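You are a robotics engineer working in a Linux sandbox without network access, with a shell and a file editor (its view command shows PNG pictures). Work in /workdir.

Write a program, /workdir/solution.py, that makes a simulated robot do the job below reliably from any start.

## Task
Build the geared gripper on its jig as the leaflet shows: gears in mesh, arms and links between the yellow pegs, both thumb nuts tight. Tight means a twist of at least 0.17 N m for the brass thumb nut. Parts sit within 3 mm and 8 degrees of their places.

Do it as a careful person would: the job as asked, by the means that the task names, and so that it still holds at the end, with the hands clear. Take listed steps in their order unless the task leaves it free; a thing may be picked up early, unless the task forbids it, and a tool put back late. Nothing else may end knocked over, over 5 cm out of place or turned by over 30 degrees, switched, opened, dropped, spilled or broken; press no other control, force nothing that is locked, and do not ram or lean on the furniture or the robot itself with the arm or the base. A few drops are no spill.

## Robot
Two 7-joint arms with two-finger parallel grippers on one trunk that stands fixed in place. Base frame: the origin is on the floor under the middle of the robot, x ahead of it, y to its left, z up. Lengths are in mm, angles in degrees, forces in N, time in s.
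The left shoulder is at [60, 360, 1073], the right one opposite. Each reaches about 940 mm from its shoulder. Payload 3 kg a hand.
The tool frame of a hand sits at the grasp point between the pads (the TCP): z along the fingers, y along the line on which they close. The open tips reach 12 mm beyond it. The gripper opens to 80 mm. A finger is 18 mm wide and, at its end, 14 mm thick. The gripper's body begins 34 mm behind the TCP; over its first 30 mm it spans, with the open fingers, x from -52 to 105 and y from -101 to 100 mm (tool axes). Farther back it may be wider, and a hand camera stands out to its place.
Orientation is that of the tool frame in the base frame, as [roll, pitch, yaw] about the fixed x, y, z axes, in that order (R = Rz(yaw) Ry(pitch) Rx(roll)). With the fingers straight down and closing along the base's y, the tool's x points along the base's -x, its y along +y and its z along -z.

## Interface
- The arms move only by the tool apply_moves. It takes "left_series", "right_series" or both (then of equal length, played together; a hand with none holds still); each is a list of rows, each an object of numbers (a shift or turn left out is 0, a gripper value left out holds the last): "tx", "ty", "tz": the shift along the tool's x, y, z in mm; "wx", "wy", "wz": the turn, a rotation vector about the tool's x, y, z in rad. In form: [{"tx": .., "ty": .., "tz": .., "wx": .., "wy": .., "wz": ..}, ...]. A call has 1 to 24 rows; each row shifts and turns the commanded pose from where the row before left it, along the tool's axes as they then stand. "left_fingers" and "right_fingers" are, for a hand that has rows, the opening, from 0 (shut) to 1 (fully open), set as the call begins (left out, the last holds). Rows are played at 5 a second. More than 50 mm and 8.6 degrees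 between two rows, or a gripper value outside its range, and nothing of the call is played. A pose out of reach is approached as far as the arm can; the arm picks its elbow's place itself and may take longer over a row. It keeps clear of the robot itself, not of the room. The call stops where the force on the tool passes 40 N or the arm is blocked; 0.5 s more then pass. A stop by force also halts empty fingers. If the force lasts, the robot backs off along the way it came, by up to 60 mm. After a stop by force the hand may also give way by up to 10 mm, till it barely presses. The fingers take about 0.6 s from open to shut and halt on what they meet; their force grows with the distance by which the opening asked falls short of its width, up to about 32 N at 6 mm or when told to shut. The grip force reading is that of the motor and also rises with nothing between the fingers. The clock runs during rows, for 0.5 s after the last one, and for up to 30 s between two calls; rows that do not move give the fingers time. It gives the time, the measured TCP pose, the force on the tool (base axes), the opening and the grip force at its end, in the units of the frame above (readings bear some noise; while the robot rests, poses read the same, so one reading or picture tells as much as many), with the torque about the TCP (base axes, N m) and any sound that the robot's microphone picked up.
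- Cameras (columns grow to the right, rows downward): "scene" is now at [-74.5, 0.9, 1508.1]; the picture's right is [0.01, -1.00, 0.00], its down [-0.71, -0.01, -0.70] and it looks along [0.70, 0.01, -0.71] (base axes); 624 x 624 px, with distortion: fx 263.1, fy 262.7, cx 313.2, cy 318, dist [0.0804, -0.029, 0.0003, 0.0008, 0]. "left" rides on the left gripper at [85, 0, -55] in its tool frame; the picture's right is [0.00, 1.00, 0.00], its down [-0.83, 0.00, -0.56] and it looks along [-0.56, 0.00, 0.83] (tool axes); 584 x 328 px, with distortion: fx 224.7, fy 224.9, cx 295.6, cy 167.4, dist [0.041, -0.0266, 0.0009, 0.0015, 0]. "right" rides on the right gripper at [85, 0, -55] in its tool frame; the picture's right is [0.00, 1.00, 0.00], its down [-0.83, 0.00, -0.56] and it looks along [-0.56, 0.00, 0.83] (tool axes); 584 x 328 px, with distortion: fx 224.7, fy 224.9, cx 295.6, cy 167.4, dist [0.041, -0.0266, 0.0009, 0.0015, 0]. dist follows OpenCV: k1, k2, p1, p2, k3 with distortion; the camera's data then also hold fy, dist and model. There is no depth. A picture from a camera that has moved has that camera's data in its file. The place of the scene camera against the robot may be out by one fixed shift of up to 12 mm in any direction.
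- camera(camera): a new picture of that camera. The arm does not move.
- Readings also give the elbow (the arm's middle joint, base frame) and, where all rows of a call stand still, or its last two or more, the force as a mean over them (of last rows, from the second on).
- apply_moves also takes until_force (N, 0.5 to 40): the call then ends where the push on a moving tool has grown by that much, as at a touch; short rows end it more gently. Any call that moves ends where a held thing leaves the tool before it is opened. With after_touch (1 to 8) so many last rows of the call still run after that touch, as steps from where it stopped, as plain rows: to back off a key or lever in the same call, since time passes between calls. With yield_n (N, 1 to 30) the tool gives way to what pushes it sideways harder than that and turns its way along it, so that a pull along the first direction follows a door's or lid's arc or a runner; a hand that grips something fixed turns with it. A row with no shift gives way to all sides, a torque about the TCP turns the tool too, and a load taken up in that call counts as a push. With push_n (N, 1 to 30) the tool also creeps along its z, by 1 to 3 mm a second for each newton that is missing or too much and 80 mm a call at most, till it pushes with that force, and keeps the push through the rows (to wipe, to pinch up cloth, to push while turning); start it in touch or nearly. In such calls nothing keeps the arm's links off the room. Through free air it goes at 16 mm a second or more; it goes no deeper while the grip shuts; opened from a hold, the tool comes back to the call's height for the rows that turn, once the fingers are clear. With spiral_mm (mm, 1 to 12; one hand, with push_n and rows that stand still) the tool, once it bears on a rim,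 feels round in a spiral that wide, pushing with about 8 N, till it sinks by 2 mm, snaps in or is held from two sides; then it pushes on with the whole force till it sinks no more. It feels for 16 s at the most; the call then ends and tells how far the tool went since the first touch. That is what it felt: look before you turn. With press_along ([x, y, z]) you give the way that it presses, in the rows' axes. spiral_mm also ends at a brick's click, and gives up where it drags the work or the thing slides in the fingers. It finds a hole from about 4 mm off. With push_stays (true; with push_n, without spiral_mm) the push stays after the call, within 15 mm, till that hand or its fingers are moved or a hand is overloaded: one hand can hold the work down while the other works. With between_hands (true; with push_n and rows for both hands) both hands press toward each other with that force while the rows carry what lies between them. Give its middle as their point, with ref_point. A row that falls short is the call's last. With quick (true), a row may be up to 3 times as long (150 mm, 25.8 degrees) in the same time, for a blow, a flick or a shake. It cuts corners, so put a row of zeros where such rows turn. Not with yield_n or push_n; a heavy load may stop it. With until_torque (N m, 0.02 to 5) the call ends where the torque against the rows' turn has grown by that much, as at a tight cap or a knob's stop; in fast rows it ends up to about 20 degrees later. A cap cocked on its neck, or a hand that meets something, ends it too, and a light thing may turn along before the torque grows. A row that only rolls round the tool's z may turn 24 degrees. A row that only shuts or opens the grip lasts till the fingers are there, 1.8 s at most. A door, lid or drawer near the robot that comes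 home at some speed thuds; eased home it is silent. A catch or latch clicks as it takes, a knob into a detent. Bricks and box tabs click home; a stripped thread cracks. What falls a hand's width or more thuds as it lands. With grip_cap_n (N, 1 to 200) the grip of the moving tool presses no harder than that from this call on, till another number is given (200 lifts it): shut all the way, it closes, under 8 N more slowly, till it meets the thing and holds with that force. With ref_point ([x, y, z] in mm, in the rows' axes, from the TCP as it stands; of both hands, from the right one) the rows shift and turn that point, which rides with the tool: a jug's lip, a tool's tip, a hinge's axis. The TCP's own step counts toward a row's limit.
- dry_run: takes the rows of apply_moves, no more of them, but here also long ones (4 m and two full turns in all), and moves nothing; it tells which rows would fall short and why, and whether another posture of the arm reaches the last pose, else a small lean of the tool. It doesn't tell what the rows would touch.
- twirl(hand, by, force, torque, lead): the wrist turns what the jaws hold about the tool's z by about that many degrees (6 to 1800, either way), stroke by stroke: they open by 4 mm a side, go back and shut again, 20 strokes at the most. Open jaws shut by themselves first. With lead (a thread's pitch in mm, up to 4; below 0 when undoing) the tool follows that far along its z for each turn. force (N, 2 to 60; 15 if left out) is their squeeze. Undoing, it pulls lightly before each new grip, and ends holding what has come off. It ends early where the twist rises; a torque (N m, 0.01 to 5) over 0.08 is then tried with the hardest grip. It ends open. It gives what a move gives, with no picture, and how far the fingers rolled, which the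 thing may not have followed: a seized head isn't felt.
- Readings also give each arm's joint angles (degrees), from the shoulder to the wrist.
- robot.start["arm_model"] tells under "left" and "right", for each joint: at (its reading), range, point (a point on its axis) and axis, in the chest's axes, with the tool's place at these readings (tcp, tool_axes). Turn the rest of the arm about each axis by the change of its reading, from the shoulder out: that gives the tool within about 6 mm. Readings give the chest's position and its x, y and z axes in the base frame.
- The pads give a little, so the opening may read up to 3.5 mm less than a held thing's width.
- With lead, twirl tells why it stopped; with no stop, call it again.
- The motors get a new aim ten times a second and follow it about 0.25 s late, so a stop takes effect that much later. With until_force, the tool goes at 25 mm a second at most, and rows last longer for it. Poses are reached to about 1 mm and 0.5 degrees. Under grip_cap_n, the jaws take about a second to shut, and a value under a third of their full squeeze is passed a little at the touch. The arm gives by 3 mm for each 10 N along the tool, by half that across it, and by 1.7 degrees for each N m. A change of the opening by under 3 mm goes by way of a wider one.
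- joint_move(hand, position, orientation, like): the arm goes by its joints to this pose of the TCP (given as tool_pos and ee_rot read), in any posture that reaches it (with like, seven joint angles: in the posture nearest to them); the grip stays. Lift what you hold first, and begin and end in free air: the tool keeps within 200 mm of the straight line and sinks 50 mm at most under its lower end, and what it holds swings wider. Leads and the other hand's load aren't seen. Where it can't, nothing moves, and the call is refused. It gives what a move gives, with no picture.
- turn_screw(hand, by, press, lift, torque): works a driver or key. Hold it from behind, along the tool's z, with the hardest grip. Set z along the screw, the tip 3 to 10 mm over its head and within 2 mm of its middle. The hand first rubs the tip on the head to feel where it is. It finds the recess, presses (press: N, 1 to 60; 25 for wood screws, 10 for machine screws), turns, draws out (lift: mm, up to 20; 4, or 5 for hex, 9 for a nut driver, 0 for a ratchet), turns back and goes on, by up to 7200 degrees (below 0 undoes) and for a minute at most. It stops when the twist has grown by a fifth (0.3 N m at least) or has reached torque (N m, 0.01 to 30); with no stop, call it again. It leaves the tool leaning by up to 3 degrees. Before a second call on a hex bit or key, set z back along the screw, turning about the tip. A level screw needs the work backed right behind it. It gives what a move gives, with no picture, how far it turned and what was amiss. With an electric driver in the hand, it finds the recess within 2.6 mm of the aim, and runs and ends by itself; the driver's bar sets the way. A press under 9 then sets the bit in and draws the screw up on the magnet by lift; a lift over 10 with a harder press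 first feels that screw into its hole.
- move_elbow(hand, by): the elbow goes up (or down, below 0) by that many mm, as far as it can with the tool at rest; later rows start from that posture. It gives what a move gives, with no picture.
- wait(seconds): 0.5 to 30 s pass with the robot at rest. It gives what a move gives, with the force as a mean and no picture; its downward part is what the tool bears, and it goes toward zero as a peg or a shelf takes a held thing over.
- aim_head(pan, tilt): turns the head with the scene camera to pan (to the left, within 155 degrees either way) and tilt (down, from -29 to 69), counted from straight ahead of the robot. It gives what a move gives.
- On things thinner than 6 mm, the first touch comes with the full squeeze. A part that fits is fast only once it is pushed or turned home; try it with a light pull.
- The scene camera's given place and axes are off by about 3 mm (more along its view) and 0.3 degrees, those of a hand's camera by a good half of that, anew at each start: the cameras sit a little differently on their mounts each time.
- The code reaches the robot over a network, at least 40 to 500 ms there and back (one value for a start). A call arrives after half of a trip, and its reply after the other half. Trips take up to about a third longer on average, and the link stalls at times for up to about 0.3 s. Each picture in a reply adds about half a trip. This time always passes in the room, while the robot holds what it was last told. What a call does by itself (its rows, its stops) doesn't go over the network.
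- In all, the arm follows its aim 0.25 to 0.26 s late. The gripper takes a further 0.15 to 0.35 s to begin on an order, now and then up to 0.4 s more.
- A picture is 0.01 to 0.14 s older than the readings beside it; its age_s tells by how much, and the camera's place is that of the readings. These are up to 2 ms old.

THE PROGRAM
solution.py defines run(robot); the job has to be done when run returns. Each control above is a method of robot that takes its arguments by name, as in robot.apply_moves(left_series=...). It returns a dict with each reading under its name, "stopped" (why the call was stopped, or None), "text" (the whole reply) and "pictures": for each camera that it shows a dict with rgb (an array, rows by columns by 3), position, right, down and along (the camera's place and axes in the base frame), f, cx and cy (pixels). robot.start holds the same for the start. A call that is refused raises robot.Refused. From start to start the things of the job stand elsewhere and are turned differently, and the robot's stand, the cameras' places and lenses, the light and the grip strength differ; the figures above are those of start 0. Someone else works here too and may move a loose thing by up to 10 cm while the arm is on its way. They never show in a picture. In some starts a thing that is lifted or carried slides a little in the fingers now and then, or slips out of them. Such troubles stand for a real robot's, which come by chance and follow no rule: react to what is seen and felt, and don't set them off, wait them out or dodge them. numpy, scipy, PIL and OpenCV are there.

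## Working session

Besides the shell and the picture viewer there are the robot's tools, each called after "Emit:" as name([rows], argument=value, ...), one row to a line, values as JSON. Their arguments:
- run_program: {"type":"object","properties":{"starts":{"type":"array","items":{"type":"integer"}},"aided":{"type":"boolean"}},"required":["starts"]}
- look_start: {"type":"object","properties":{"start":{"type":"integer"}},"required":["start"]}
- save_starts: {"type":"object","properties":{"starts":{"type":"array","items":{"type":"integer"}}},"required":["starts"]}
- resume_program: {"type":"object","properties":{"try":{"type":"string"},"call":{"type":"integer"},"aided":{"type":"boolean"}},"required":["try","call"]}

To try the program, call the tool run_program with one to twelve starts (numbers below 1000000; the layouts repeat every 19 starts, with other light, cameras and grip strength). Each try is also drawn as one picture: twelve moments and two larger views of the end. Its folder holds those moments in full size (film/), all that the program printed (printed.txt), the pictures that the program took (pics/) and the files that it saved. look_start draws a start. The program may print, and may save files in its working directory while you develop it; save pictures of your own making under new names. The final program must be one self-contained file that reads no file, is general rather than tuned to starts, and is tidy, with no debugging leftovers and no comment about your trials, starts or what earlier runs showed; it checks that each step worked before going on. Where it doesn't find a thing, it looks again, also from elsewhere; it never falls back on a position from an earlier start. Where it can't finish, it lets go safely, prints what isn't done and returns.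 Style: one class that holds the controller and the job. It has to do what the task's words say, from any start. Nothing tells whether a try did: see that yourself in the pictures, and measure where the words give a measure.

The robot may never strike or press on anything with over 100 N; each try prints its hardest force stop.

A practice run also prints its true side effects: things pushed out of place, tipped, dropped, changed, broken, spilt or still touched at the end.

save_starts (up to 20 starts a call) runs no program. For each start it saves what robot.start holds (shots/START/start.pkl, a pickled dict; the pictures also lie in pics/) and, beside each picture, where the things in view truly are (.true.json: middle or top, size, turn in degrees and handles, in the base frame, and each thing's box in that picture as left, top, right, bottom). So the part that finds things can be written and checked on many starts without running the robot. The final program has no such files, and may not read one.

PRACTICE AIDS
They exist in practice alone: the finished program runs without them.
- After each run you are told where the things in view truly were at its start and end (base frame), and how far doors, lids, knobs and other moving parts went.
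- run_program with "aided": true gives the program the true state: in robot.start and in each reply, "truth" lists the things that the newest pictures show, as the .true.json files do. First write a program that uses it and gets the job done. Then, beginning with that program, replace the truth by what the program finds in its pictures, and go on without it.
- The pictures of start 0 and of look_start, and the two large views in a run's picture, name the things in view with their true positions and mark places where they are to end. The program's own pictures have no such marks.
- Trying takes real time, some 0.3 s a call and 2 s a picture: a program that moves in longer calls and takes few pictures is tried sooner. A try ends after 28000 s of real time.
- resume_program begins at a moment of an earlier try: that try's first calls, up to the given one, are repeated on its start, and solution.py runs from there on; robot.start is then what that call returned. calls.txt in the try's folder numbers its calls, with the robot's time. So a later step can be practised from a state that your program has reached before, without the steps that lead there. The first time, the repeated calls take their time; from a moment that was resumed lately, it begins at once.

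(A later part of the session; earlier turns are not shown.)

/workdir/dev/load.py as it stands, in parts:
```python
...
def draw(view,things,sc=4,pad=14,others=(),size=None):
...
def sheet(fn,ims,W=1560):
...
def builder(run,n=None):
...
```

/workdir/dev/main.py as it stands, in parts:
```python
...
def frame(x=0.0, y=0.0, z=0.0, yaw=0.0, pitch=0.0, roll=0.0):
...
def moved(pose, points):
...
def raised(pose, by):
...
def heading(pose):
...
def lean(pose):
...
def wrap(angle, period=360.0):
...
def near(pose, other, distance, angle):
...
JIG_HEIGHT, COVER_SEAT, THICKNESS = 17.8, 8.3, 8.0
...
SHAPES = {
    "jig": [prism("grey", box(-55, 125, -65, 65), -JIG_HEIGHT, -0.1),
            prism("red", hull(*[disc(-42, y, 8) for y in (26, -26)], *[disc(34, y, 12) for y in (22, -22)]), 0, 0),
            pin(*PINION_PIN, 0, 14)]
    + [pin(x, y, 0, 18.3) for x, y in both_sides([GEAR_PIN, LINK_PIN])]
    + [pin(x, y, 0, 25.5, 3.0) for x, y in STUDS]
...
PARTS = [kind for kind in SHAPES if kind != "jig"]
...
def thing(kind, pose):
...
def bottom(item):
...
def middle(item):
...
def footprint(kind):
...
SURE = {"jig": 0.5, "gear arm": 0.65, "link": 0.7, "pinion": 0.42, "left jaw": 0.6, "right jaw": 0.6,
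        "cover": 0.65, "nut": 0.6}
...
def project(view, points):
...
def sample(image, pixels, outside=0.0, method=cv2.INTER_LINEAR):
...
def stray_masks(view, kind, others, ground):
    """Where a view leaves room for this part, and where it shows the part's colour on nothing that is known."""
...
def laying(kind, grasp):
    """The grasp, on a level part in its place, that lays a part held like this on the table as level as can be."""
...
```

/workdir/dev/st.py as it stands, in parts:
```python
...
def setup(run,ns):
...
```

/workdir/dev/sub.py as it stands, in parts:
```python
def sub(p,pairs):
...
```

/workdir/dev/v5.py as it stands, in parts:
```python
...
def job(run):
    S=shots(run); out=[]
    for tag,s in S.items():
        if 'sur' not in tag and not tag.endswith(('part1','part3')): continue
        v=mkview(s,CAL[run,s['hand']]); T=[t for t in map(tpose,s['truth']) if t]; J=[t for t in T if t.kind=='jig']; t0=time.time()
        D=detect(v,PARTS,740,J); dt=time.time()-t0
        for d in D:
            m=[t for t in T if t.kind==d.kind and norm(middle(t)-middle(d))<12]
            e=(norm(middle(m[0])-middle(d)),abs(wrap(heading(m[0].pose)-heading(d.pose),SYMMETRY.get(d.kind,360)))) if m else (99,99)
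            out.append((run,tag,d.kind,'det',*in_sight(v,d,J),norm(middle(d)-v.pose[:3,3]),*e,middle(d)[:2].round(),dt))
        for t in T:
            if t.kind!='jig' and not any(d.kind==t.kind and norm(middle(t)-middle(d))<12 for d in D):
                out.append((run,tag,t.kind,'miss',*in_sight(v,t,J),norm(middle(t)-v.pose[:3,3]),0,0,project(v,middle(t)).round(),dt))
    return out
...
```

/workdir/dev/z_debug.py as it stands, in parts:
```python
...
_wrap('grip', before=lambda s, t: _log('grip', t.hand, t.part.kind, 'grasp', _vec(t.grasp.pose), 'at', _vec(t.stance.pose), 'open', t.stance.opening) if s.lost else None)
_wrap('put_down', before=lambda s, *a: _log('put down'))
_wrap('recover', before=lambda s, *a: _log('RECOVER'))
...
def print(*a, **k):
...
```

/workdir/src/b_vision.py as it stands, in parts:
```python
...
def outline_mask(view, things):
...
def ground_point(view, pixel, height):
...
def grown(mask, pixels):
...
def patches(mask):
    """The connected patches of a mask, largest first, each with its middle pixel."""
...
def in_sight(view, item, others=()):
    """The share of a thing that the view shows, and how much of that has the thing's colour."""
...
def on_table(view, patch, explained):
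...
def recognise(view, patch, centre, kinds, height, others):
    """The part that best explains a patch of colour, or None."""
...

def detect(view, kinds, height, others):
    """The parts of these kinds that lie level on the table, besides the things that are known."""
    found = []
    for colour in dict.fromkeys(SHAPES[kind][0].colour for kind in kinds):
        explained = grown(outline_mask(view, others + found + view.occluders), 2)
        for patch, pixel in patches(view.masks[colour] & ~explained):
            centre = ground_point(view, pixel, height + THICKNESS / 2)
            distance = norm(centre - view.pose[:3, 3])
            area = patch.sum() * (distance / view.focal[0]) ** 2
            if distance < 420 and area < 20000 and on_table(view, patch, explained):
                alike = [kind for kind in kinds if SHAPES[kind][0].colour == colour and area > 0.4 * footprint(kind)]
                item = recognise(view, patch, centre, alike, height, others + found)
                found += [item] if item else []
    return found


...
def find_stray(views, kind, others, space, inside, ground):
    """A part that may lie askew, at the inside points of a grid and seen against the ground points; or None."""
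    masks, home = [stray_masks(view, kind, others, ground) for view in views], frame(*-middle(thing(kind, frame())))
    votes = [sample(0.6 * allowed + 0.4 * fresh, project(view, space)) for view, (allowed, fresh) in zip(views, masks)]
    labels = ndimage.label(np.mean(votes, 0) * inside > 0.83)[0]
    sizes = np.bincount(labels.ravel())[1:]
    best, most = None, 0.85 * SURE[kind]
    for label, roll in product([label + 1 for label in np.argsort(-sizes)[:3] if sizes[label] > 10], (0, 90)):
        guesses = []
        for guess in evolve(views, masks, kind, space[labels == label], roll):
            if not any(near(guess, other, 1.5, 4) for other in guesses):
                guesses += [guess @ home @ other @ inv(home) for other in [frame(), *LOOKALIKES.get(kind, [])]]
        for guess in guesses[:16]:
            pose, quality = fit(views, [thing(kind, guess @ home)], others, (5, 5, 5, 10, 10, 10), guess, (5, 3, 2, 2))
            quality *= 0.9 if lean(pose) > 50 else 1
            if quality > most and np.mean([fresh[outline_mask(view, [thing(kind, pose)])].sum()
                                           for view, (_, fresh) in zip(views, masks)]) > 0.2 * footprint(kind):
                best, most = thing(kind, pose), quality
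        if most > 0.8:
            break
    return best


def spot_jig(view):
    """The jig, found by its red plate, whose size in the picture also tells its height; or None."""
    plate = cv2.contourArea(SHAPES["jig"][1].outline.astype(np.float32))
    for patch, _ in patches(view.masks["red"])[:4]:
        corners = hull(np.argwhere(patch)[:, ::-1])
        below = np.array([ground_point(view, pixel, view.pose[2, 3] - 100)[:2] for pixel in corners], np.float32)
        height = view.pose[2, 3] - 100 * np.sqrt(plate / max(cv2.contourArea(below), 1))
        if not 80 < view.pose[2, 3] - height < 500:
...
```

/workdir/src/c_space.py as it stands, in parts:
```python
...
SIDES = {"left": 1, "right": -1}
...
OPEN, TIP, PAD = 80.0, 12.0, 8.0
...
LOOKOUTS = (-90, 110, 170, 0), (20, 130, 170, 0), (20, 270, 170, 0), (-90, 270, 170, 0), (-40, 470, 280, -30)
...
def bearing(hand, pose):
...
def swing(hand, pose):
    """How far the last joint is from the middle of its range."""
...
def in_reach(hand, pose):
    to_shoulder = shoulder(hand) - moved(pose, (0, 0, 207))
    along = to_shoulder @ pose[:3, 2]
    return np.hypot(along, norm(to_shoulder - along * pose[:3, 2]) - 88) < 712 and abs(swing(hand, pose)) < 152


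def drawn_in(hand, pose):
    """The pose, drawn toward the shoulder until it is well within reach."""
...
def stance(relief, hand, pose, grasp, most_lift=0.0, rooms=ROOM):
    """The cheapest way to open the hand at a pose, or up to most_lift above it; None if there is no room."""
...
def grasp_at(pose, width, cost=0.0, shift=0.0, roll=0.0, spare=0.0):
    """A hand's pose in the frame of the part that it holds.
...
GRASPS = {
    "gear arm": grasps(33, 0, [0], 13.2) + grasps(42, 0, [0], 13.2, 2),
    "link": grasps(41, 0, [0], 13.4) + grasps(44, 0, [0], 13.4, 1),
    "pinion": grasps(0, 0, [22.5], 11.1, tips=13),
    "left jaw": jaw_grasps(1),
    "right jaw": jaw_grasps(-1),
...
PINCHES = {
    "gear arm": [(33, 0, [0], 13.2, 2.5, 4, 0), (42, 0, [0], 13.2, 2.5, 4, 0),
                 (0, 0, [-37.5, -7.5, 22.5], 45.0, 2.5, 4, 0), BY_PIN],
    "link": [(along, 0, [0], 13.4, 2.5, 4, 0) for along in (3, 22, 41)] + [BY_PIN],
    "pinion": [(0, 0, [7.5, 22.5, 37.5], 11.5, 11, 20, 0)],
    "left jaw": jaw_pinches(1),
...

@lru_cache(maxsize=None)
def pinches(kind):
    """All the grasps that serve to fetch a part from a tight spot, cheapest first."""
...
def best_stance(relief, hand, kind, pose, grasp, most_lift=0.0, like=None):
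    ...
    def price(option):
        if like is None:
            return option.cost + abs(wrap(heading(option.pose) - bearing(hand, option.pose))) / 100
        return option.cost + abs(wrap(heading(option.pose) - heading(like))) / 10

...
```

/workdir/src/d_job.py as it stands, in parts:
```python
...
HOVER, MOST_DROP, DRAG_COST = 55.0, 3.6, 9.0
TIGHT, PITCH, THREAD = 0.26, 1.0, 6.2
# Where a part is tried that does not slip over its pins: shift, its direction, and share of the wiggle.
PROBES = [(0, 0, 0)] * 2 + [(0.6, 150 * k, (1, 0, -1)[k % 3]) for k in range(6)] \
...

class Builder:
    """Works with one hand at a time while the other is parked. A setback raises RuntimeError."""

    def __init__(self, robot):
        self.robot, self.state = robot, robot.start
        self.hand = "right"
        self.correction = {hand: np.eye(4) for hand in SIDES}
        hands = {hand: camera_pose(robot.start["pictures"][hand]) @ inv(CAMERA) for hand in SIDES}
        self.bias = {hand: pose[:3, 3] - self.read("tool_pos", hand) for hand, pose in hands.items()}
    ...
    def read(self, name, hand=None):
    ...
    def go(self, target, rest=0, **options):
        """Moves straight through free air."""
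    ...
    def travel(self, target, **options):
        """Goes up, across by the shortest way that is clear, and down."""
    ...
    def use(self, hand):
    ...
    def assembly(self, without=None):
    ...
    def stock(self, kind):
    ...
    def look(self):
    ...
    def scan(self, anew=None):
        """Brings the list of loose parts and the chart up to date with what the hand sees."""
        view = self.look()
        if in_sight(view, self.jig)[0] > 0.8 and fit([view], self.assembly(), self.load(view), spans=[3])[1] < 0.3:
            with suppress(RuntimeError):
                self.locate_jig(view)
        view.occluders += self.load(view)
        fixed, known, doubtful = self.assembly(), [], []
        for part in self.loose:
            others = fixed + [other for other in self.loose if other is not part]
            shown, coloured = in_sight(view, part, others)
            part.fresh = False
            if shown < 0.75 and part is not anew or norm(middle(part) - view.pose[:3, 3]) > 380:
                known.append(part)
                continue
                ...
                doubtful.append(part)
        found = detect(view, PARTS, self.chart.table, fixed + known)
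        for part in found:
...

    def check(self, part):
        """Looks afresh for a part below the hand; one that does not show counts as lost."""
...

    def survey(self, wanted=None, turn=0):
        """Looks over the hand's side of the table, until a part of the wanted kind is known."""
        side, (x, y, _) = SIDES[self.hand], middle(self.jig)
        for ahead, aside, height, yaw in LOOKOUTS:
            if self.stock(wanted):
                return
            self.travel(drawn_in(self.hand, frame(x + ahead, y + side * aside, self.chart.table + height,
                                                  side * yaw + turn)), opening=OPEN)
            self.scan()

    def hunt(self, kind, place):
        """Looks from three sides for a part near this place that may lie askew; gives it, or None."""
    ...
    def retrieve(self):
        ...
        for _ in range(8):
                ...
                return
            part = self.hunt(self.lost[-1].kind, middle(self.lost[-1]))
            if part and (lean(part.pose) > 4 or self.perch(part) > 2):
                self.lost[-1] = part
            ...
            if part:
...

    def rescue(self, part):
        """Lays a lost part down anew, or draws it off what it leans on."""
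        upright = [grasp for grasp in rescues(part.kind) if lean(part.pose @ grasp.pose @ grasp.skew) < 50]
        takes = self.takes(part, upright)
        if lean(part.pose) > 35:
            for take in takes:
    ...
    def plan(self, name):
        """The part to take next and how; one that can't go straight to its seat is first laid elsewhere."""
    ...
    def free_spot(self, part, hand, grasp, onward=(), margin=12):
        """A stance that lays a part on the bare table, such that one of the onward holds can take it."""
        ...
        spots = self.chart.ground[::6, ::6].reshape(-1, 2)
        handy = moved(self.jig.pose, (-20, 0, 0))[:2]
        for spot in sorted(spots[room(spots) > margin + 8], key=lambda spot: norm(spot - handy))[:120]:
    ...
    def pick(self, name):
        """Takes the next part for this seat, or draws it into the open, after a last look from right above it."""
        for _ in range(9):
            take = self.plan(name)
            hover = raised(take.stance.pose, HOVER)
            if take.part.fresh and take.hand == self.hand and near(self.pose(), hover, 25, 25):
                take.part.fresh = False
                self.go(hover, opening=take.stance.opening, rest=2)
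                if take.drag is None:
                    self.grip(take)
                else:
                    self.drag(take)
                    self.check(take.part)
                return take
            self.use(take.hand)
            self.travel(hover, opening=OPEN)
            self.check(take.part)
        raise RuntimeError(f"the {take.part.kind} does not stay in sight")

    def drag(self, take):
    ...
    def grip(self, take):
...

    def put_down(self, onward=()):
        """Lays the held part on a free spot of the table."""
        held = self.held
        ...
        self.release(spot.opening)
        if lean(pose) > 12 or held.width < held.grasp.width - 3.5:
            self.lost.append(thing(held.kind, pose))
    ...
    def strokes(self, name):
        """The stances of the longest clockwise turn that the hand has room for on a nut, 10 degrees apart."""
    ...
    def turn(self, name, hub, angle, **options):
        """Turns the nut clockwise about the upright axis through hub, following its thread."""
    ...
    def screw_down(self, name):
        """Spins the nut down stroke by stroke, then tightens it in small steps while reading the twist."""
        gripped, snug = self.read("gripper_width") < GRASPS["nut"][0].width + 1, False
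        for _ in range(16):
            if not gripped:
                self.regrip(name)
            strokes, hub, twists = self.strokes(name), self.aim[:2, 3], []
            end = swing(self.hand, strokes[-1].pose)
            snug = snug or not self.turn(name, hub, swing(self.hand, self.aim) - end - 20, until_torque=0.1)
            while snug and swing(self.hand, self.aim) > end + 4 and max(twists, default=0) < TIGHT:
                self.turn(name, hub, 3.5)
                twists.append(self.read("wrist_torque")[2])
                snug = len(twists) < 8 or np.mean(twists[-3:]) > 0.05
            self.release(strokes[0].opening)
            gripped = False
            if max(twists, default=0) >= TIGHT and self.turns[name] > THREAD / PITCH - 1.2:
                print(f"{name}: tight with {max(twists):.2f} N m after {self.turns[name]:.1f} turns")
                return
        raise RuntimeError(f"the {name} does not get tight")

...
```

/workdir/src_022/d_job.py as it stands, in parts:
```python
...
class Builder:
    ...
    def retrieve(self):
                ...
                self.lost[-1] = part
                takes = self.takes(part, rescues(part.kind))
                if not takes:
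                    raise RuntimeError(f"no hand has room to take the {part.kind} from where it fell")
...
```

```bash
cd /workdir/dev; cp -r ../src ../src_026; cat > e.py <<'EOF'
from sub import sub
sub('d_job.py',[
# pick
('''        for _ in range(9):
            take = self.plan(name)
            hover = raised(take.stance.pose, HOVER)
            if take.part.fresh and take.hand == self.hand and near(self.pose(), hover, 25, 25):
                take.part.fresh = False
                self.go(hover, opening=take.stance.opening, rest=2)
                if take.drag is None:
                    self.grip(take)
                else:
                    self.drag(take)
                    self.check(take.part)
                return take
            self.use(take.hand)
            self.travel(hover, opening=OPEN)
            self.check(take.part)
        raise RuntimeError(f"the {take.part.kind} does not stay in sight")
''','''        for looks in range(9):
            take = self.plan(name)
            hover = raised(take.stance.pose, HOVER)
            self.use(take.hand)
            if take.part.fresh and near(self.pose(), hover, 25, 25):
                self.go(hover, opening=take.stance.opening, rest=2)
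                break
            if take.part.fresh and looks > 3:
                self.travel(hover, opening=take.stance.opening)
                break
            self.travel(hover, opening=OPEN)
            self.check(take.part)
        else:
            raise RuntimeError(f"the {take.part.kind} does not stay in sight")
        take.part.fresh = False
        if take.drag is None:
            self.grip(take)
        else:
            self.drag(take)
            self.check(take.part)
        return take
'''),
# tightening
('''TIGHT, PITCH, THREAD = 0.26, 1.0, 6.2
''','''PITCH, THREAD = 1.0, 6.2
'''),
('''class Builder:''','''def is_tight(twists):
    """Judges a nut by the noisy readings since it got snug; a weak grip slips round it before they get high."""
    return max(twists, default=0) >= 0.26 or len(twists) > 21 and np.mean(sorted(twists)[-3:]) >= 0.185


class Builder:'''),
('''        gripped, snug = self.read("gripper_width") < GRASPS["nut"][0].width + 1, False
''','''        gripped, snug, twists = self.read("gripper_width") < GRASPS["nut"][0].width + 1, False, []
'''),
('''            strokes, hub, twists = self.strokes(name), self.aim[:2, 3], []
''','''            strokes, hub = self.strokes(name), self.aim[:2, 3]
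'''),
('''            while snug and swing(self.hand, self.aim) > end + 4 and max(twists, default=0) < TIGHT:
                self.turn(name, hub, 3.5)
                twists.append(self.read("wrist_torque")[2])
                snug = len(twists) < 8 or np.mean(twists[-3:]) > 0.05
''','''            while snug and swing(self.hand, self.aim) > end + 4 and not is_tight(twists):
                self.turn(name, hub, 3.5)
                twists.append(self.read("wrist_torque")[2])
                if len(twists) >= 10 and max(twists[-10:]) < 0.09:
                    snug, twists = False, []
'''),
('''            if max(twists, default=0) >= TIGHT and self.turns[name] > THREAD / PITCH - 1.2:
                print(f"{name}: tight with {max(twists):.2f} N m after {self.turns[name]:.1f} turns")
                return
''','''            if is_tight(twists):
                if self.turns[name] > THREAD / PITCH - 1.2:
                    print(f"{name}: tight with {max(twists):.2f} N m after {self.turns[name]:.1f} turns")
                    return
                snug, twists = False, []
'''),
# lookouts and tracking
('''    def survey(self, wanted=None, turn=0):
        """Looks over the hand's side of the table, until a part of the wanted kind is known."""
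        side, (x, y, _) = SIDES[self.hand], middle(self.jig)
        for ahead, aside, height, yaw in LOOKOUTS:
            if self.stock(wanted):
                return
            self.travel(drawn_in(self.hand, frame(x + ahead, y + side * aside, self.chart.table + height,
                                                  side * yaw + turn)), opening=OPEN)
            self.scan()
''','''    def lookouts(self, hand, turn=0):
        """The poses from which a hand looks over its side of the table."""
        side, (x, y, _) = SIDES[hand], middle(self.jig)
        return [drawn_in(hand, frame(x + ahead, y + side * aside, self.chart.table + height, side * yaw + turn))
                for ahead, aside, height, yaw in LOOKOUTS]

    def survey(self, wanted=None, turn=0):
        """Looks over the hand's side of the table, until a part of the wanted kind is known."""
        for pose in self.lookouts(self.hand, turn):
            if not self.stock(wanted):
                self.travel(pose, opening=OPEN)
                self.scan()

    def track_down(self, kind):
        """Hunts for a part wherever its colour shows on the table on nothing that is known; gives it, or None."""
        tried = []
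        for hand in sorted(SIDES, key=lambda other: other != self.hand):
            self.use(hand)
            for pose in self.lookouts(hand):
                self.travel(pose, opening=OPEN)
                for _, place, _ in stains(self.look(), [kind], self.chart.table, self.assembly() + self.loose):
                    if all(norm(place - other) > 50 for other in tried) and (part := self.hunt(kind, place)):
                        return part
                    tried.append(place)
        return None
'''),
('''            part = self.hunt(self.lost[-1].kind, middle(self.lost[-1]))
''','''            part = self.hunt(self.lost[-1].kind, middle(self.lost[-1])) or self.track_down(self.lost[-1].kind)
'''),
('''        upright = [grasp for grasp in rescues(part.kind) if lean(part.pose @ grasp.pose @ grasp.skew) < 50]
        takes = self.takes(part, upright)
''','''        takes = self.takes(part, rescues(part.kind))
'''),
('handy = moved(self.jig.pose, (-20, 0, 0))[:2]','handy = moved(self.jig.pose, (15, 0, 0))[:2]'),
])
sub('b_vision.py',[
('''def detect(view, kinds, height, others):
    """The parts of these kinds that lie level on the table, besides the things that are known."""
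    found = []
    for colour in dict.fromkeys(SHAPES[kind][0].colour for kind in kinds):
        explained = grown(outline_mask(view, others + found + view.occluders), 2)
        for patch, pixel in patches(view.masks[colour] & ~explained):
            centre = ground_point(view, pixel, height + THICKNESS / 2)
            distance = norm(centre - view.pose[:3, 3])
            area = patch.sum() * (distance / view.focal[0]) ** 2
            if distance < 420 and area < 20000 and on_table(view, patch, explained):
                alike = [kind for kind in kinds if SHAPES[kind][0].colour == colour and area > 0.4 * footprint(kind)]
                item = recognise(view, patch, centre, alike, height, others + found)
                found += [item] if item else []
    return found
''','''def stains(view, kinds, height, others):
    """Unexplained patches on the table in the colour of these kinds, each with its place and the kinds it may be."""
    explained, found = grown(outline_mask(view, others + view.occluders), 2), []
    for patch, pixel in patches(view.masks[SHAPES[kinds[0]][0].colour] & ~explained):
        centre = ground_point(view, pixel, height + THICKNESS / 2)
        distance = norm(centre - view.pose[:3, 3])
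        area = patch.sum() * (distance / view.focal[0]) ** 2
        likely = [kind for kind in kinds if 0.4 * footprint(kind) < area < 20000]
        if likely and distance < 420 and on_table(view, patch, explained):
            found.append((patch, centre, likely))
    return found


def detect(view, height, others):
    """The parts that lie level on the table, besides the things that are known."""
    found = []
    for colour in dict.fromkeys(SHAPES[kind][0].colour for kind in PARTS):
        kinds = [kind for kind in PARTS if SHAPES[kind][0].colour == colour]
        for stain in stains(view, kinds, height, others + found):
            found += filter(None, [recognise(view, *stain, height, others + found)])
    return found
'''),
])
sub('d_job.py',[('detect(view, PARTS, self.chart.table','detect(view, self.chart.table')])
sub('c_space.py',[
('''    return np.hypot(along, norm(to_shoulder - along * pose[:3, 2]) - 88) < 712 and abs(swing(hand, pose)) < 152
''','''    stretch = np.hypot(along, norm(to_shoulder - along * pose[:3, 2]) - 88)
    return stretch < 712 and lean(pose) < 59 and abs(swing(hand, pose)) < 152
'''),
('''            return option.cost + abs(wrap(heading(option.pose) - bearing(hand, option.pose))) / 100
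''','''            aside = abs(wrap(heading(option.pose) - bearing(hand, option.pose)))
            return option.cost + aside / 100 + abs(option.pose[2, 1]) * 10
'''),
('''    found = []
    for x, y, yaws, width, low, high, cost in PINCHES[kind]:
        for yaw, flip, pitch in product(yaws, (0, 180), range(-90, 91, 15)):
''','''    found = []
    for x, y, yaws, width, low, high, cost in PINCHES[kind]:
        if kind in ACROSS:
            height, most = ACROSS[kind]
            return [grasp_at(frame(x, y, height, yaw, pitch) @ frame(z=PAD - 3), width, spare=8)
                    for yaw, pitch in product(yaws, range(-most, most + 1, 15))]
        for yaw, flip, pitch in product(yaws, (0, 180), range(-90, 91, 15)):
'''),
('''@lru_cache(maxsize=None)
def rescues(kind):''','''# At what height a round part is gripped across however it lies, and from how far off its axis.
ACROSS = {"pinion": (21, 105), "nut": (9.75, 180)}


@lru_cache(maxsize=None)
def rescues(kind):'''),
])
EOF
python e.py; sed -i 's/detect(v,PARTS,740,J)/detect(v,740,J)/' v5.py; cat st.py | head -50; cat rs.py
```

```text
from load import *
import re
from multiprocessing import Pool
cv2.setNumThreads(1)
TN={'link': 'straight link', 'pinion': 'drive pinion', 'cover': 'cover plate', 'nut': 'brass thumb nut'}
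def tmid(item):
    P=np.vstack([at_height(s.outline,z) for s in item.shape for z in (s.low,s.high)]); return moved(item.pose,(P.min(0)+P.max(0))/2)
def setup(run,ns):
    D=dbg(run); V=[dview(D[n]) for n in ns]; b=builder(run,ns[-1]); b.setbacks=0
    it=iter(V); b.look=lambda:next(it); b.travel=lambda *a,**k:None; b.is_clear=lambda *a:True
    return D,V,b
def case(a):
    run,ns,kind,spot=a; D,V,b=setup(run,ns)
    t0=time.time(); r=b.hunt(kind,np.array(spot)); dt=time.time()-t0
    T=[t for n in ns for t in D[n]['truth'] or [] if t['name']==TN.get(kind,kind)]
    t=min(T,key=lambda t:norm(np.array(t['centre'][:2])-(spot[:2] if r is None else tmid(r)[:2])),default=dict(centre=None,yaw=0,tilt=0))
    if r is None: return f'{run} {ns} {kind} {dt:.0f}s NONE | {t["centre"]} {t["tilt"]}',[]
    others=b.assembly()+b.loose; q=fit(V,[r],others,spans=[2])[1]; err=norm(tmid(r)-t['centre'])
    return f"{run} {ns[-1]} {kind} {dt:.0f}s q {q:.2f} mid {tmid(r).round()} h {heading(r.pose):.0f} lean {lean(r.pose):.0f} | {t['centre']} {t['yaw']} {t['tilt']} {'BAD' if err>3.5 or abs(lean(r.pose)-t['tilt'])>6 else ''}"+''.join(f'\n      L{l} r{ro}: '+' '.join(f'q{q:.2f}/c{c:.1f}/l{lean(p):.0f}/e{norm(tmid(thing(kind,p))-t[chr(99)+"entre"]):.0f}' for p,q,c,g in [T_[0]]+sorted(T_,key=lambda t:-t[1])[:2]) for l,ro,T_ in getattr(find_stray,'dbg',[])),[draw(x,[r],3,10,others) for x in V]
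def last3(run,a,b): return [n for n in dbg(run) if a<=n<=b][-3:]
def cases(pat):
    C=[]
    for r in sorted(glob.glob('/workdir/runs/%s*'%pat)):
        name=r.split('/')[-1]; seen=set()
        for l in open(r+'/log.txt'):
            m=re.search(r"DROP (.*?) (\d+) (\d+) spot \[(.*?)\].*STRAY",l)
            if m: C.append((name,last3(name,int(m[2]),int(m[3])),m[1],eval(m[4])))
            m=re.search(r"HUNT (.*?) \[(.*?)\]",l)
            if m: spot=eval(m[2])
            m=re.search(r"#(\d+)\] HUNTED (.*?) (\[|None)",l)
            if m and l[-30:] not in seen: seen.add(l[-30:]); C.append((name,last3(name,0,int(m[1])),m[2],spot))
    return C
if __name__=='__main__':
    C=[c for p in sys.argv[1].split(',') for c in cases(p) if len(sys.argv)<3 or re.search(sys.argv[2],f'{c[0]} {c[1][-1]} {c[2]}')]
    ims=[]
    for s,im in Pool(2).imap(case,C): print(s,flush=True); ims+=im
    if ims: sheet('/tmp/a.png',ims)
from st import *
def vec(p): return np.r_[p[:3, 3], Rotation.from_matrix(p[:3, :3]).as_euler('xyz', degrees=True)[::-1]].round(0).tolist()
def one(a):
    run,n,kind,v=a; b=builder(run,n); b.setbacks=0; part=thing(kind,frame(*v)); b.lost=[part]; out=[]
    b.use=lambda h:setattr(b,'hand',h); b.travel=lambda *a,**k:None
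    def grip(t):
        out.append(f'GRIP {t.hand} c{t.cost:.0f} w{t.grasp.width} g{vec(t.grasp.pose)} at {vec(t.stance.pose)} o{t.stance.opening:.0f}')
        b.held=Record(kind=kind,width=t.grasp.width,grasp=t.grasp,offset=inv(t.grasp.pose))
    def put():
        h=b.held; s=b.free_spot(h,b.hand,t_(h),()) or b.free_spot(h,b.hand,laying(kind,t_(h)),(),36) or b.free_spot(h,b.hand,laying(kind,t_(h)),())
        out.append('NO SPOT' if not s else f'lay lean {lean(s.pose@h.offset):.0f} drop {bottom(thing(kind,s.pose@h.offset))-b.chart.table:.0f} hand {vec(s.pose)}')
        if s and lean(s.pose@h.offset)>55 and len(out)<5 and lean(part.pose)<120:
            P=s.pose@h.offset; e=Rotation.from_matrix(part.pose[:3,:3]).as_euler('xyz',degrees=True); Q=frame(*P[:2,3],0,heading(P),20.5 if e[0]>0 else -24,90*np.sign(e[0])); Q[2,3]+=b.chart.table-bottom(thing(kind,Q)); b.held=None; b.lost=[thing(kind,Q)]; out.append('\n      =>'); b.rescue(b.lost[0])
    t_=lambda h:grasp_at(inv(h.offset),h.grasp.width)
    b.grip=grip; b.put_down=put; b.drag=lambda t:out.append(f'DRAG {t.hand} c{t.cost:.0f} at {vec(t.stance.pose)} by {t.drag[:2,3].round()}')
    t0=time.time()
    try: b.rescue(part)
    except RuntimeError as e: out.append('FAIL')
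    return f'{run} {n} {kind} lean {lean(part.pose):.0f} {time.time()-t0:.0f}s '+' '.join(out)
C=[];seen=[]
for r in sorted(sum([glob.glob('/workdir/runs/%s*'%p) for p in sys.argv[1].split(',')],[])):
    for l in open(r+'/log.txt'):
        m=re.search(r"#(\d+)\] HUNTED ([a-z ]*?) (\[.*?\])",l)
        if m:
            v=eval(m[3]); P=frame(*v)
            if (lean(P)>4 or v[2]>743) and not any(k==m[2] and q==r and near(P,o,8,15) for q,k,o in seen) and sum(q==r for q,_,_ in seen)<6: seen.append((r,m[2],P)); C.append((r.split('/')[-1],int(m[1]),m[2],v))
for s in Pool(2).imap(one,[c for c in C if len(sys.argv)<3 or re.search(sys.argv[2],c[2])]): print(s,flush=True)
```

```bash
cd /workdir/dev; cat > e1.py <<'EOF'
from st import *
_f=main.find_stray
def spy(views,kind,others,space,inside,ground):
    masks=[stray_masks(view, kind, others, ground) for view in views]
    votes = np.mean([sample(0.6 * allowed + 0.4 * fresh, project(view, space)) for view, (allowed, fresh) in zip(views, masks)],0)
    print('fresh px',[m[1].sum() for m in masks],'allowed',[m[0].sum() for m in masks],'max vote',votes.max(),space.reshape(-1,3)[votes.argmax()],'n>.83',(votes>.83).sum(),'inside',(votes*inside>.83).sum())
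    return _f(views,kind,others,space,inside,ground)
main.find_stray=spy
_fit=main.fit
def fs(*a,**k):
    r=_fit(*a,**k); Q.append((round(r[1],2),round(lean(r[0])),moved(r[0],(0,0,9.75)).round().tolist())); return r
main.fit=fs
ims=[]
for ns,spot in (((526,529,531),(616,-51,804)),((393,396,398),(698,145,745)),((488,491,493),(681,-59,762))):
    Q=[]; D,V,b=setup('026_start19',ns); b.loose=[]; r=b.hunt('nut',np.array(spot,float)); print(r and r.pose,sorted(Q)[::-1][:6])
    if r: ims+=[draw(x,[r],6,10,b.assembly()) for x in V]
if ims: sheet('/workdir/pics/a.png',ims)
EOF
python e1.py
```

```text
fresh px [np.int64(612), np.int64(771), np.int64(491)] allowed [np.int64(15214), np.int64(15150), np.int64(15139)] max vote 1.0 [571.   -39.   755.32] n>.83 188 inside 188
None [(np.float64(0.47), 81, [569.0, -28.0, 753.0]), (np.float64(0.45), 82, [569.0, -28.0, 753.0]), (np.float64(0.44), 90, [570.0, -29.0, 753.0]), (np.float64(0.43), 90, [570.0, -29.0, 753.0]), (np.float64(0.43), 82, [569.0, -28.0, 753.0]), (np.float64(0.42), 91, [570.0, -29.0, 753.0])]
fresh px [np.int64(1007), np.int64(1858), np.int64(204)] allowed [np.int64(17224), np.int64(18088), np.int64(17344)] max vote 1.0 [698.   133.   746.32] n>.83 232 inside 232
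[[  0.04  -1.    -0.01 702.04]
 [  1.     0.04  -0.03 144.17]
 [  0.03  -0.01   1.   735.11]
 [  0.     0.     0.     1.  ]] [(np.float64(0.61), 2, [702.0, 144.0, 745.0]), (np.float64(0.61), 2, [702.0, 144.0, 745.0]), (np.float64(0.6), 2, [702.0, 144.0, 745.0]), (np.float64(0.6), 2, [702.0, 144.0, 745.0]), (np.float64(0.6), 2, [702.0, 144.0, 745.0]), (np.float64(0.49), 16, [700.0, 143.0, 750.0])]
fresh px [np.int64(1282), np.int64(1263), np.int64(837)] allowed [np.int64(16199), np.int64(15914), np.int64(15739)] max vote 1.0 [645.   -56.   782.32] n>.83 305 inside 305
[[ -0.19  -0.98  -0.   648.11]
 [  0.98  -0.19  -0.02 -44.53]
 [  0.02  -0.01   1.   769.66]
 [  0.     0.     0.     1.  ]] [(np.float64(0.66), 1, [648.0, -45.0, 779.0]), (np.float64(0.66), 1, [648.0, -45.0, 779.0]), (np.float64(0.34), 145, [650.0, -46.0, 780.0]), (np.float64(0.33), 90, [650.0, -45.0, 777.0]), (np.float64(0.32), 89, [651.0, -45.0, 776.0]), (np.float64(0.31), 89, [650.0, -44.0, 776.0])]
```

```bash
cd /workdir/dev; cat > e2.py <<'EOF'
from st import *
SURE['nut']=.4
ims=[]
for ns,spot in (((526,529,531),(616,-51,804)),((393,396,398),(698,145,745))):
    D,V,b=setup('026_start19',ns); b.loose=[]; r=b.hunt('nut',np.array(spot,float)); print(r and r.pose)
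    for x in V:
        ims.append(draw(x,[r],5,8,b.assembly()))
        y=Record(**vars(x)); y.rgb=x.masks['brass'][...,None]*np.ones(3,np.float32)*150; ims.append(draw(y,[r],5,8,b.assembly()))
if ims: sheet('/workdir/pics/a.png',ims)
EOF
python e2.py
```

```text
[[  0.62  -0.16  -0.77 576.45]
 [  0.78   0.05   0.62 -34.14]
 [ -0.06  -0.99   0.15 751.61]
 [  0.     0.     0.     1.  ]]
[[  0.04  -1.    -0.01 702.04]
 [  1.     0.04  -0.03 144.17]
 [  0.03  -0.01   1.   735.11]
 [  0.     0.     0.     1.  ]]
```

View /workdir/pics/a.png

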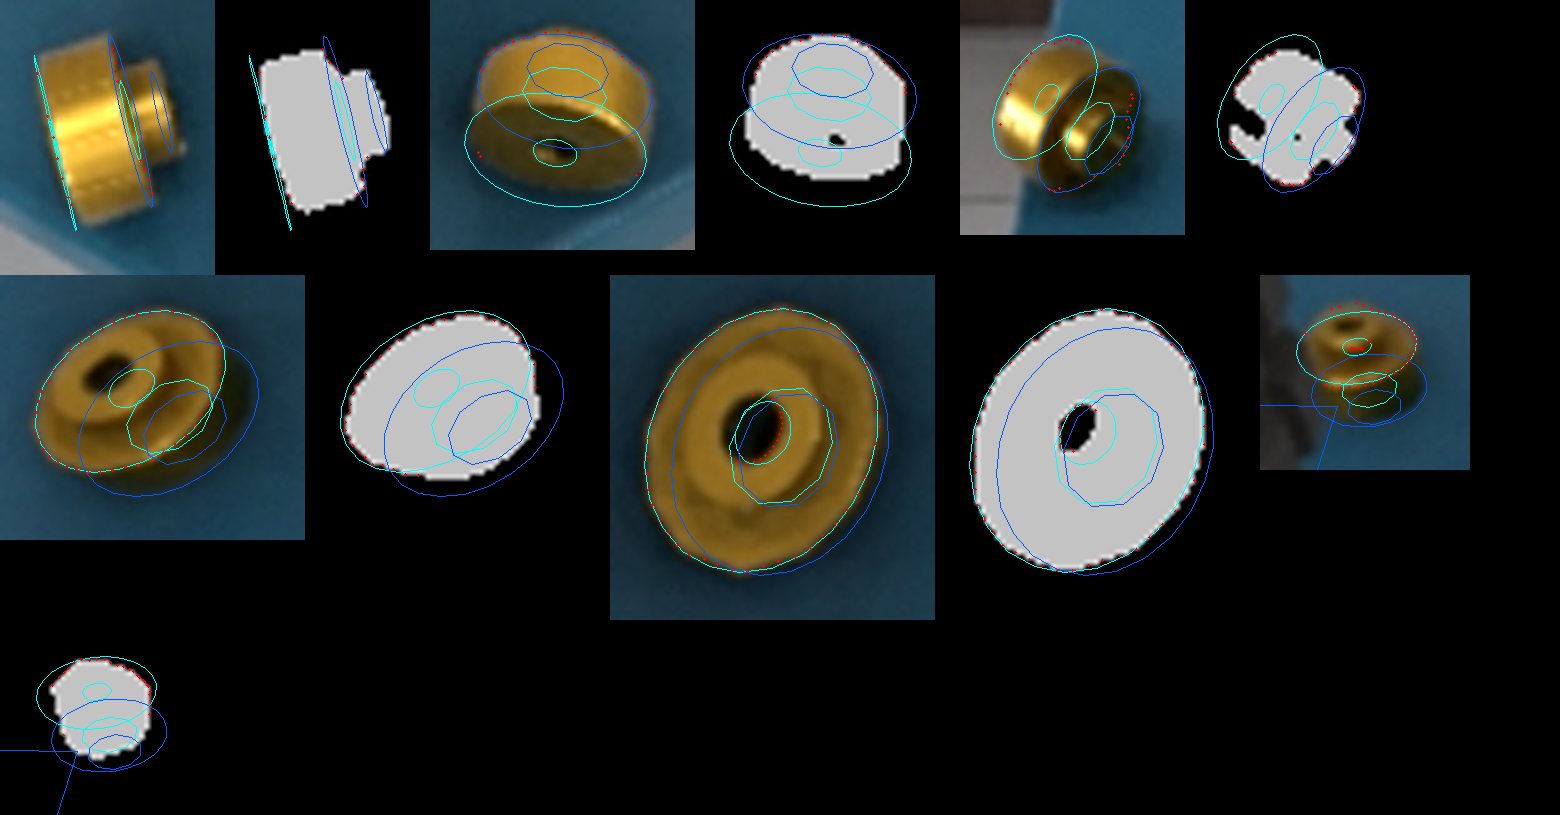

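```bash
cd /workdir/dev; cat > e.py <<'EOF'
from sub import sub
sub('b_vision.py',[
('''    best, most = None, 0.85 * SURE[kind]
''','''    best, most = None, (0.55 if kind == "nut" else 0.85) * SURE[kind]
'''),
('''        if most > 0.8:
            break
    return best
''','''        if most > 0.8:
            break
    return place_collar(views, best, ground[0, 2]) if best and kind == "nut" else best


def place_collar(views, nut, table):
    """The nut or the nut turned over: its disc fits both, but its collar is brass and can't be inside the table."""
    flipped = thing("nut", nut.pose @ frame(z=19.5, roll=180))
    if lean(nut.pose) > 50:
        return max(nut, flipped, key=lambda item: sum(in_sight(view, item)[1] for view in views))
    return flipped if bottom(nut) < table - 2.2 else nut
'''),
])
sub('d_job.py',[
('''        if take.drag is None:
            self.grip(take)
            self.lost.pop()
            self.put_down()
''','''        if take.drag is None:
            self.grip(take)
            self.lost.pop()
            self.put_down(doubt=True)
'''),
('''    def put_down(self, onward=()):
        """Lays the held part on a free spot of the table."""''','''    def put_down(self, onward=(), doubt=False):
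        """Lays the held part on a free spot of the table; if there is doubt how it lies there, it counts as lost."""'''),
('''        if lean(pose) > 12 or held.width < held.grasp.width - 3.5:''','''        if doubt or lean(pose) > 12:'''),
])
EOF
python e.py; sed -i "s/_wrap('put_down', before=lambda s, \*a: /_wrap('put_down', before=lambda s, *a, **k: /" z_debug.py; sed -i 's/def put():/def put(**k):/' rs.py; sed -i "s/^SURE.*//" e2.py; python e2.py; cat > e3.py <<'EOF'
from st import *
def vec(p): return np.r_[p[:3, 3], Rotation.from_matrix(p[:3, :3]).as_euler('xyz', degrees=True)[::-1]].round(0).tolist()
def one(a):
    kind,P=a; b=builder('026_start19',540); b.setbacks=0; P=P.copy(); P[2,3]+=b.chart.table-bottom(thing(kind,P)); part=thing(kind,P); b.lost=[part]; out=[]
    b.use=lambda h:setattr(b,'hand',h); b.travel=lambda *a,**k:None
    def grip(t):
        out.append(f'GRIP {t.hand} c{t.cost:.0f} w{t.grasp.width} g{vec(t.grasp.pose)} at {vec(t.stance.pose)} lift {t.stance.lift:.1f} o{t.stance.opening:.0f}')
        b.held=Record(kind=kind,width=t.grasp.width,grasp=t.grasp,offset=inv(t.stance.pose)@P if 0 else inv(t.grasp.pose))
    def put(**k):
        h=b.held; g=grasp_at(inv(h.offset),h.grasp.width); s=b.free_spot(h,b.hand,g,()) or b.free_spot(h,b.hand,laying(kind,g),(),52) or b.free_spot(h,b.hand,laying(kind,g),())
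        out.append('NO SPOT' if not s else f'lay lean {lean(s.pose@h.offset):.0f} drop {bottom(thing(kind,s.pose@h.offset))-b.chart.table:.0f} hand {vec(s.pose)}')
    b.grip=grip; b.put_down=put; b.drag=lambda t:out.append(f'DRAG {t.hand} c{t.cost:.0f} at {vec(t.stance.pose)} by {t.drag[:2,3].round()}')
    t0=time.time()
    try: b.rescue(part)
    except RuntimeError as e: out.append('FAIL')
    return f'{kind} lean {lean(part.pose):.0f} {time.time()-t0:.0f}s '+' '.join(out)
C=[(k,frame(x,y,0,yaw,0,roll)@frame(yaw=7)) for k,roll in (('nut',180),('nut',90),('nut',35),('pinion',114),('pinion',90)) for x,y,yaw in ((698,145,0),(600,-50,90),(620,-50,200),(780,40,270),(700,-200,140))]
for s in Pool(2).imap(one,C): print(s,flush=True)
EOF
python e3.py
```

```text
[[  0.62  -0.16  -0.77 576.45]
 [  0.78   0.05   0.62 -34.14]
 [ -0.06  -0.99   0.15 751.61]
 [  0.     0.     0.     1.  ]]
[[  0.04   1.     0.01 701.9 ]
 [  1.    -0.04   0.03 143.56]
 [  0.03   0.01  -1.   754.6 ]
 [  0.     0.     0.     1.  ]]
nut lean 180 2s GRIP right c45 w25.0 g[1.0, -0.0, -1.0, 180.0, 15.0, 180.0] at [697.0, 144.0, 756.0, 38.0, -15.0, -0.0] lift 5.6 o37 lay lean 115 drop 0 hand [703.0, -202.0, 759.0, -72.0, 50.0, -5.0]
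nut lean 180 1s GRIP right c45 w25.0 g[1.0, -0.0, -1.0, 180.0, 15.0, 180.0] at [599.0, -50.0, 756.0, 8.0, -15.0, -0.0] lift 5.6 o37 lay lean 115 drop 0 hand [703.0, -202.0, 759.0, -72.0, 50.0, -5.0]
nut lean 180 0s FAIL
nut lean 180 1s GRIP right c47 w25.0 g[1.0, -0.0, 0.0, 180.0, 15.0, 180.0] at [779.0, 40.0, 755.0, -7.0, -15.0, -0.0] lift 4.8 o31 lay lean 115 drop 0 hand [703.0, -201.0, 759.0, -72.0, 50.0, -5.0]
nut lean 180 1s GRIP right c45 w25.0 g[1.0, 0.0, -1.0, 180.0, 15.0, 180.0] at [699.0, -200.0, 756.0, 13.0, -15.0, 0.0] lift 5.6 o37 lay lean 115 drop 0 hand [703.0, -202.0, 759.0, -72.0, 50.0, -5.0]
nut lean 90 2s GRIP right c13 w25.0 g[8.0, -0.0, 11.0, 0.0, 75.0, 0.0] at [697.0, 134.0, 760.0, 92.0, -15.0, -7.0] lift 2.8 o37 lay lean 25 drop 2 hand [703.0, -202.0, 758.0, -60.0, 50.0, 0.0]
nut lean 90 2s GRIP right c15 w25.0 g[5.0, 0.0, 10.0, 0.0, 90.0, -0.0] at [610.0, -51.0, 758.0, 180.0, 0.0, -7.0] lift 0.0 o37 lay lean 40 drop 2 hand [702.0, -198.0, 758.0, -60.0, 50.0, 0.0]
nut lean 90 0s FAIL
nut lean 90 1s GRIP right c13 w25.0 g[8.0, -0.0, 12.0, 0.0, 60.0, 0.0] at [768.0, 41.0, 761.0, 4.0, -30.0, -8.0] lift 3.9 o31 lay lean 10 drop 3 hand [704.0, -204.0, 758.0, -60.0, 50.0, 0.0]
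nut lean 90 1s GRIP right c16 w25.0 g[-8.0, 0.0, 12.0, 0.0, -60.0, 0.0] at [708.0, -191.0, 761.0, 54.0, 30.0, 8.0] lift 3.9 o33 lay lean 30 drop 1 hand [698.0, -199.0, 759.0, 15.0, -30.0, 0.0]
nut lean 35 2s GRIP right c1 w25.0 g[2.0, 0.0, 14.0, 0.0, 30.0, 0.0] at [698.0, 139.0, 757.0, 96.0, -5.0, -4.0] lift 0.0 o37 lay lean 0 drop 3 hand [704.0, -199.0, 757.0, -15.0, 30.0, 0.0]
nut lean 35 2s GRIP right c2 w25.0 g[2.0, 0.0, 14.0, 0.0, 30.0, 0.0] at [606.0, -50.0, 757.0, -174.0, -5.0, -4.0] lift 0.0 o37 lay lean 0 drop 3 hand [704.0, -199.0, 757.0, -15.0, 30.0, 0.0]
nut lean 35 0s FAIL
nut lean 35 2s GRIP left c6 w25.0 g[2.0, 0.0, 14.0, 0.0, 30.0, 0.0] at [774.0, 40.0, 757.0, 6.0, -5.0, -4.0] lift 0.0 o31 lay lean 0 drop 3 hand [699.0, -198.0, 757.0, 180.0, 30.0, 0.0]
nut lean 35 2s GRIP right c1 w25.0 g[-2.0, 0.0, 14.0, 0.0, -30.0, 0.0] at [704.0, -196.0, 757.0, 56.0, 5.0, 4.0] lift 0.0 o37 lay lean 0 drop 4 hand [699.0, -199.0, 759.0, 15.0, -30.0, 0.0]
pinion lean 114 1s GRIP right c18 w11.5 g[4.0, 3.0, 19.0, -142.0, 75.0, -180.0] at [698.0, 125.0, 755.0, 90.0, -9.0, 0.0] lift 0.6 o24 lay lean 49 drop 0 hand [705.0, -206.0, 769.0, 116.0, 55.0, -20.0]
pinion lean 114 0s FAIL
pinion lean 114 0s FAIL
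pinion lean 114 2s GRIP right c18 w11.5 g[4.0, 3.0, 19.0, -142.0, 75.0, -180.0] at [760.0, 40.0, 755.0, 0.0, -9.0, 0.0] lift 0.6 o24 lay lean 49 drop 0 hand [705.0, -206.0, 769.0, 116.0, 55.0, -20.0]
pinion lean 114 1s GRIP right c23 w11.5 g[-6.0, -5.0, 20.0, 0.0, -90.0, 37.0] at [714.0, -184.0, 758.0, 50.0, 24.0, -0.0] lift 3.4 o24 lay lean 55 drop 0 hand [709.0, -196.0, 771.0, 13.0, -35.0, -5.0]
pinion lean 90 2s GRIP right c8 w11.5 g[4.0, 3.0, 22.0, 37.0, 75.0, -0.0] at [698.0, 123.0, 761.0, 90.0, -15.0, 1.0] lift 0.0 o24 lay lean 20 drop -0 hand [701.0, -197.0, 768.0, -66.0, 55.0, 0.0]
pinion lean 90 0s FAIL
pinion lean 90 0s FAIL
pinion lean 90 1s GRIP right c8 w11.5 g[4.0, 3.0, 22.0, 37.0, 75.0, -0.0] at [758.0, 40.0, 761.0, -0.0, -15.0, 1.0] lift 0.0 o24 lay lean 20 drop -0 hand [701.0, -197.0, 768.0, -66.0, 55.0, 0.0]
pinion lean 90 1s GRIP right c10 w11.5 g[-4.0, -3.0, 24.0, 38.0, -60.0, -0.0] at [715.0, -182.0, 762.0, 50.0, 30.0, -1.0] lift 0.9 o24 lay lean 25 drop 0 hand [705.0, -199.0, 771.0, -5.0, -35.0, -0.0]/workdir/dev/main.py:1296: UserWarning: Gimbal lock detected. Setting third angle to zero since it is not possible to uniquely determine all angles.
  self.grip(take)
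```

```bash
cd /workdir; ls; ls src dev; wc -l src/*; cat dev/mk.sh
```

```text
dev
lay.py
pics
runs
shots
solution.py
src
src_017
src_022
src_024
src_026
start0
dev:
b1.py
ba1.py
ba1_11.npy
ba1_6.npy
ba2.py
ba3.py
ba4.py
ba5.py
base.py
brief.sh
cal.pkl
calR.npy
col.py
crop.py
d1.py
d2.py
d3.py
d4.py
det.pkl
e.py
e1.py
e2.py
e3.py
geo.py
j1.py
load.py
m1.py
main.py
mk.sh
p1.py
pl.py
pl2.py
rs.py
s1.py
sc.sh
sc1.py
sc2.py
sc3.py
sc4.py
sc5.py
seated.pkl
show.py
st.py
sub.py
t1.py
t2.py
t3.py
t4.py
t5.py
t6.py
t7.py
v1.py
v2.py
v3.py
v4.py
v5.py
v6.py
z_debug.py

src:
a_shapes.py
b_vision.py
c_space.py
d_job.py
  218 src/a_shapes.py
  403 src/b_vision.py
  326 src/c_space.py
  808 src/d_job.py
 1755 total
#!/bin/bash
cd /workdir; cat src/[a-y]_*.py > solution.py
[ "$1" = final ] || cat dev/z_debug.py >> solution.py
python -c "import ast;ast.parse(open('solution.py').read())" && wc -l solution.py
```

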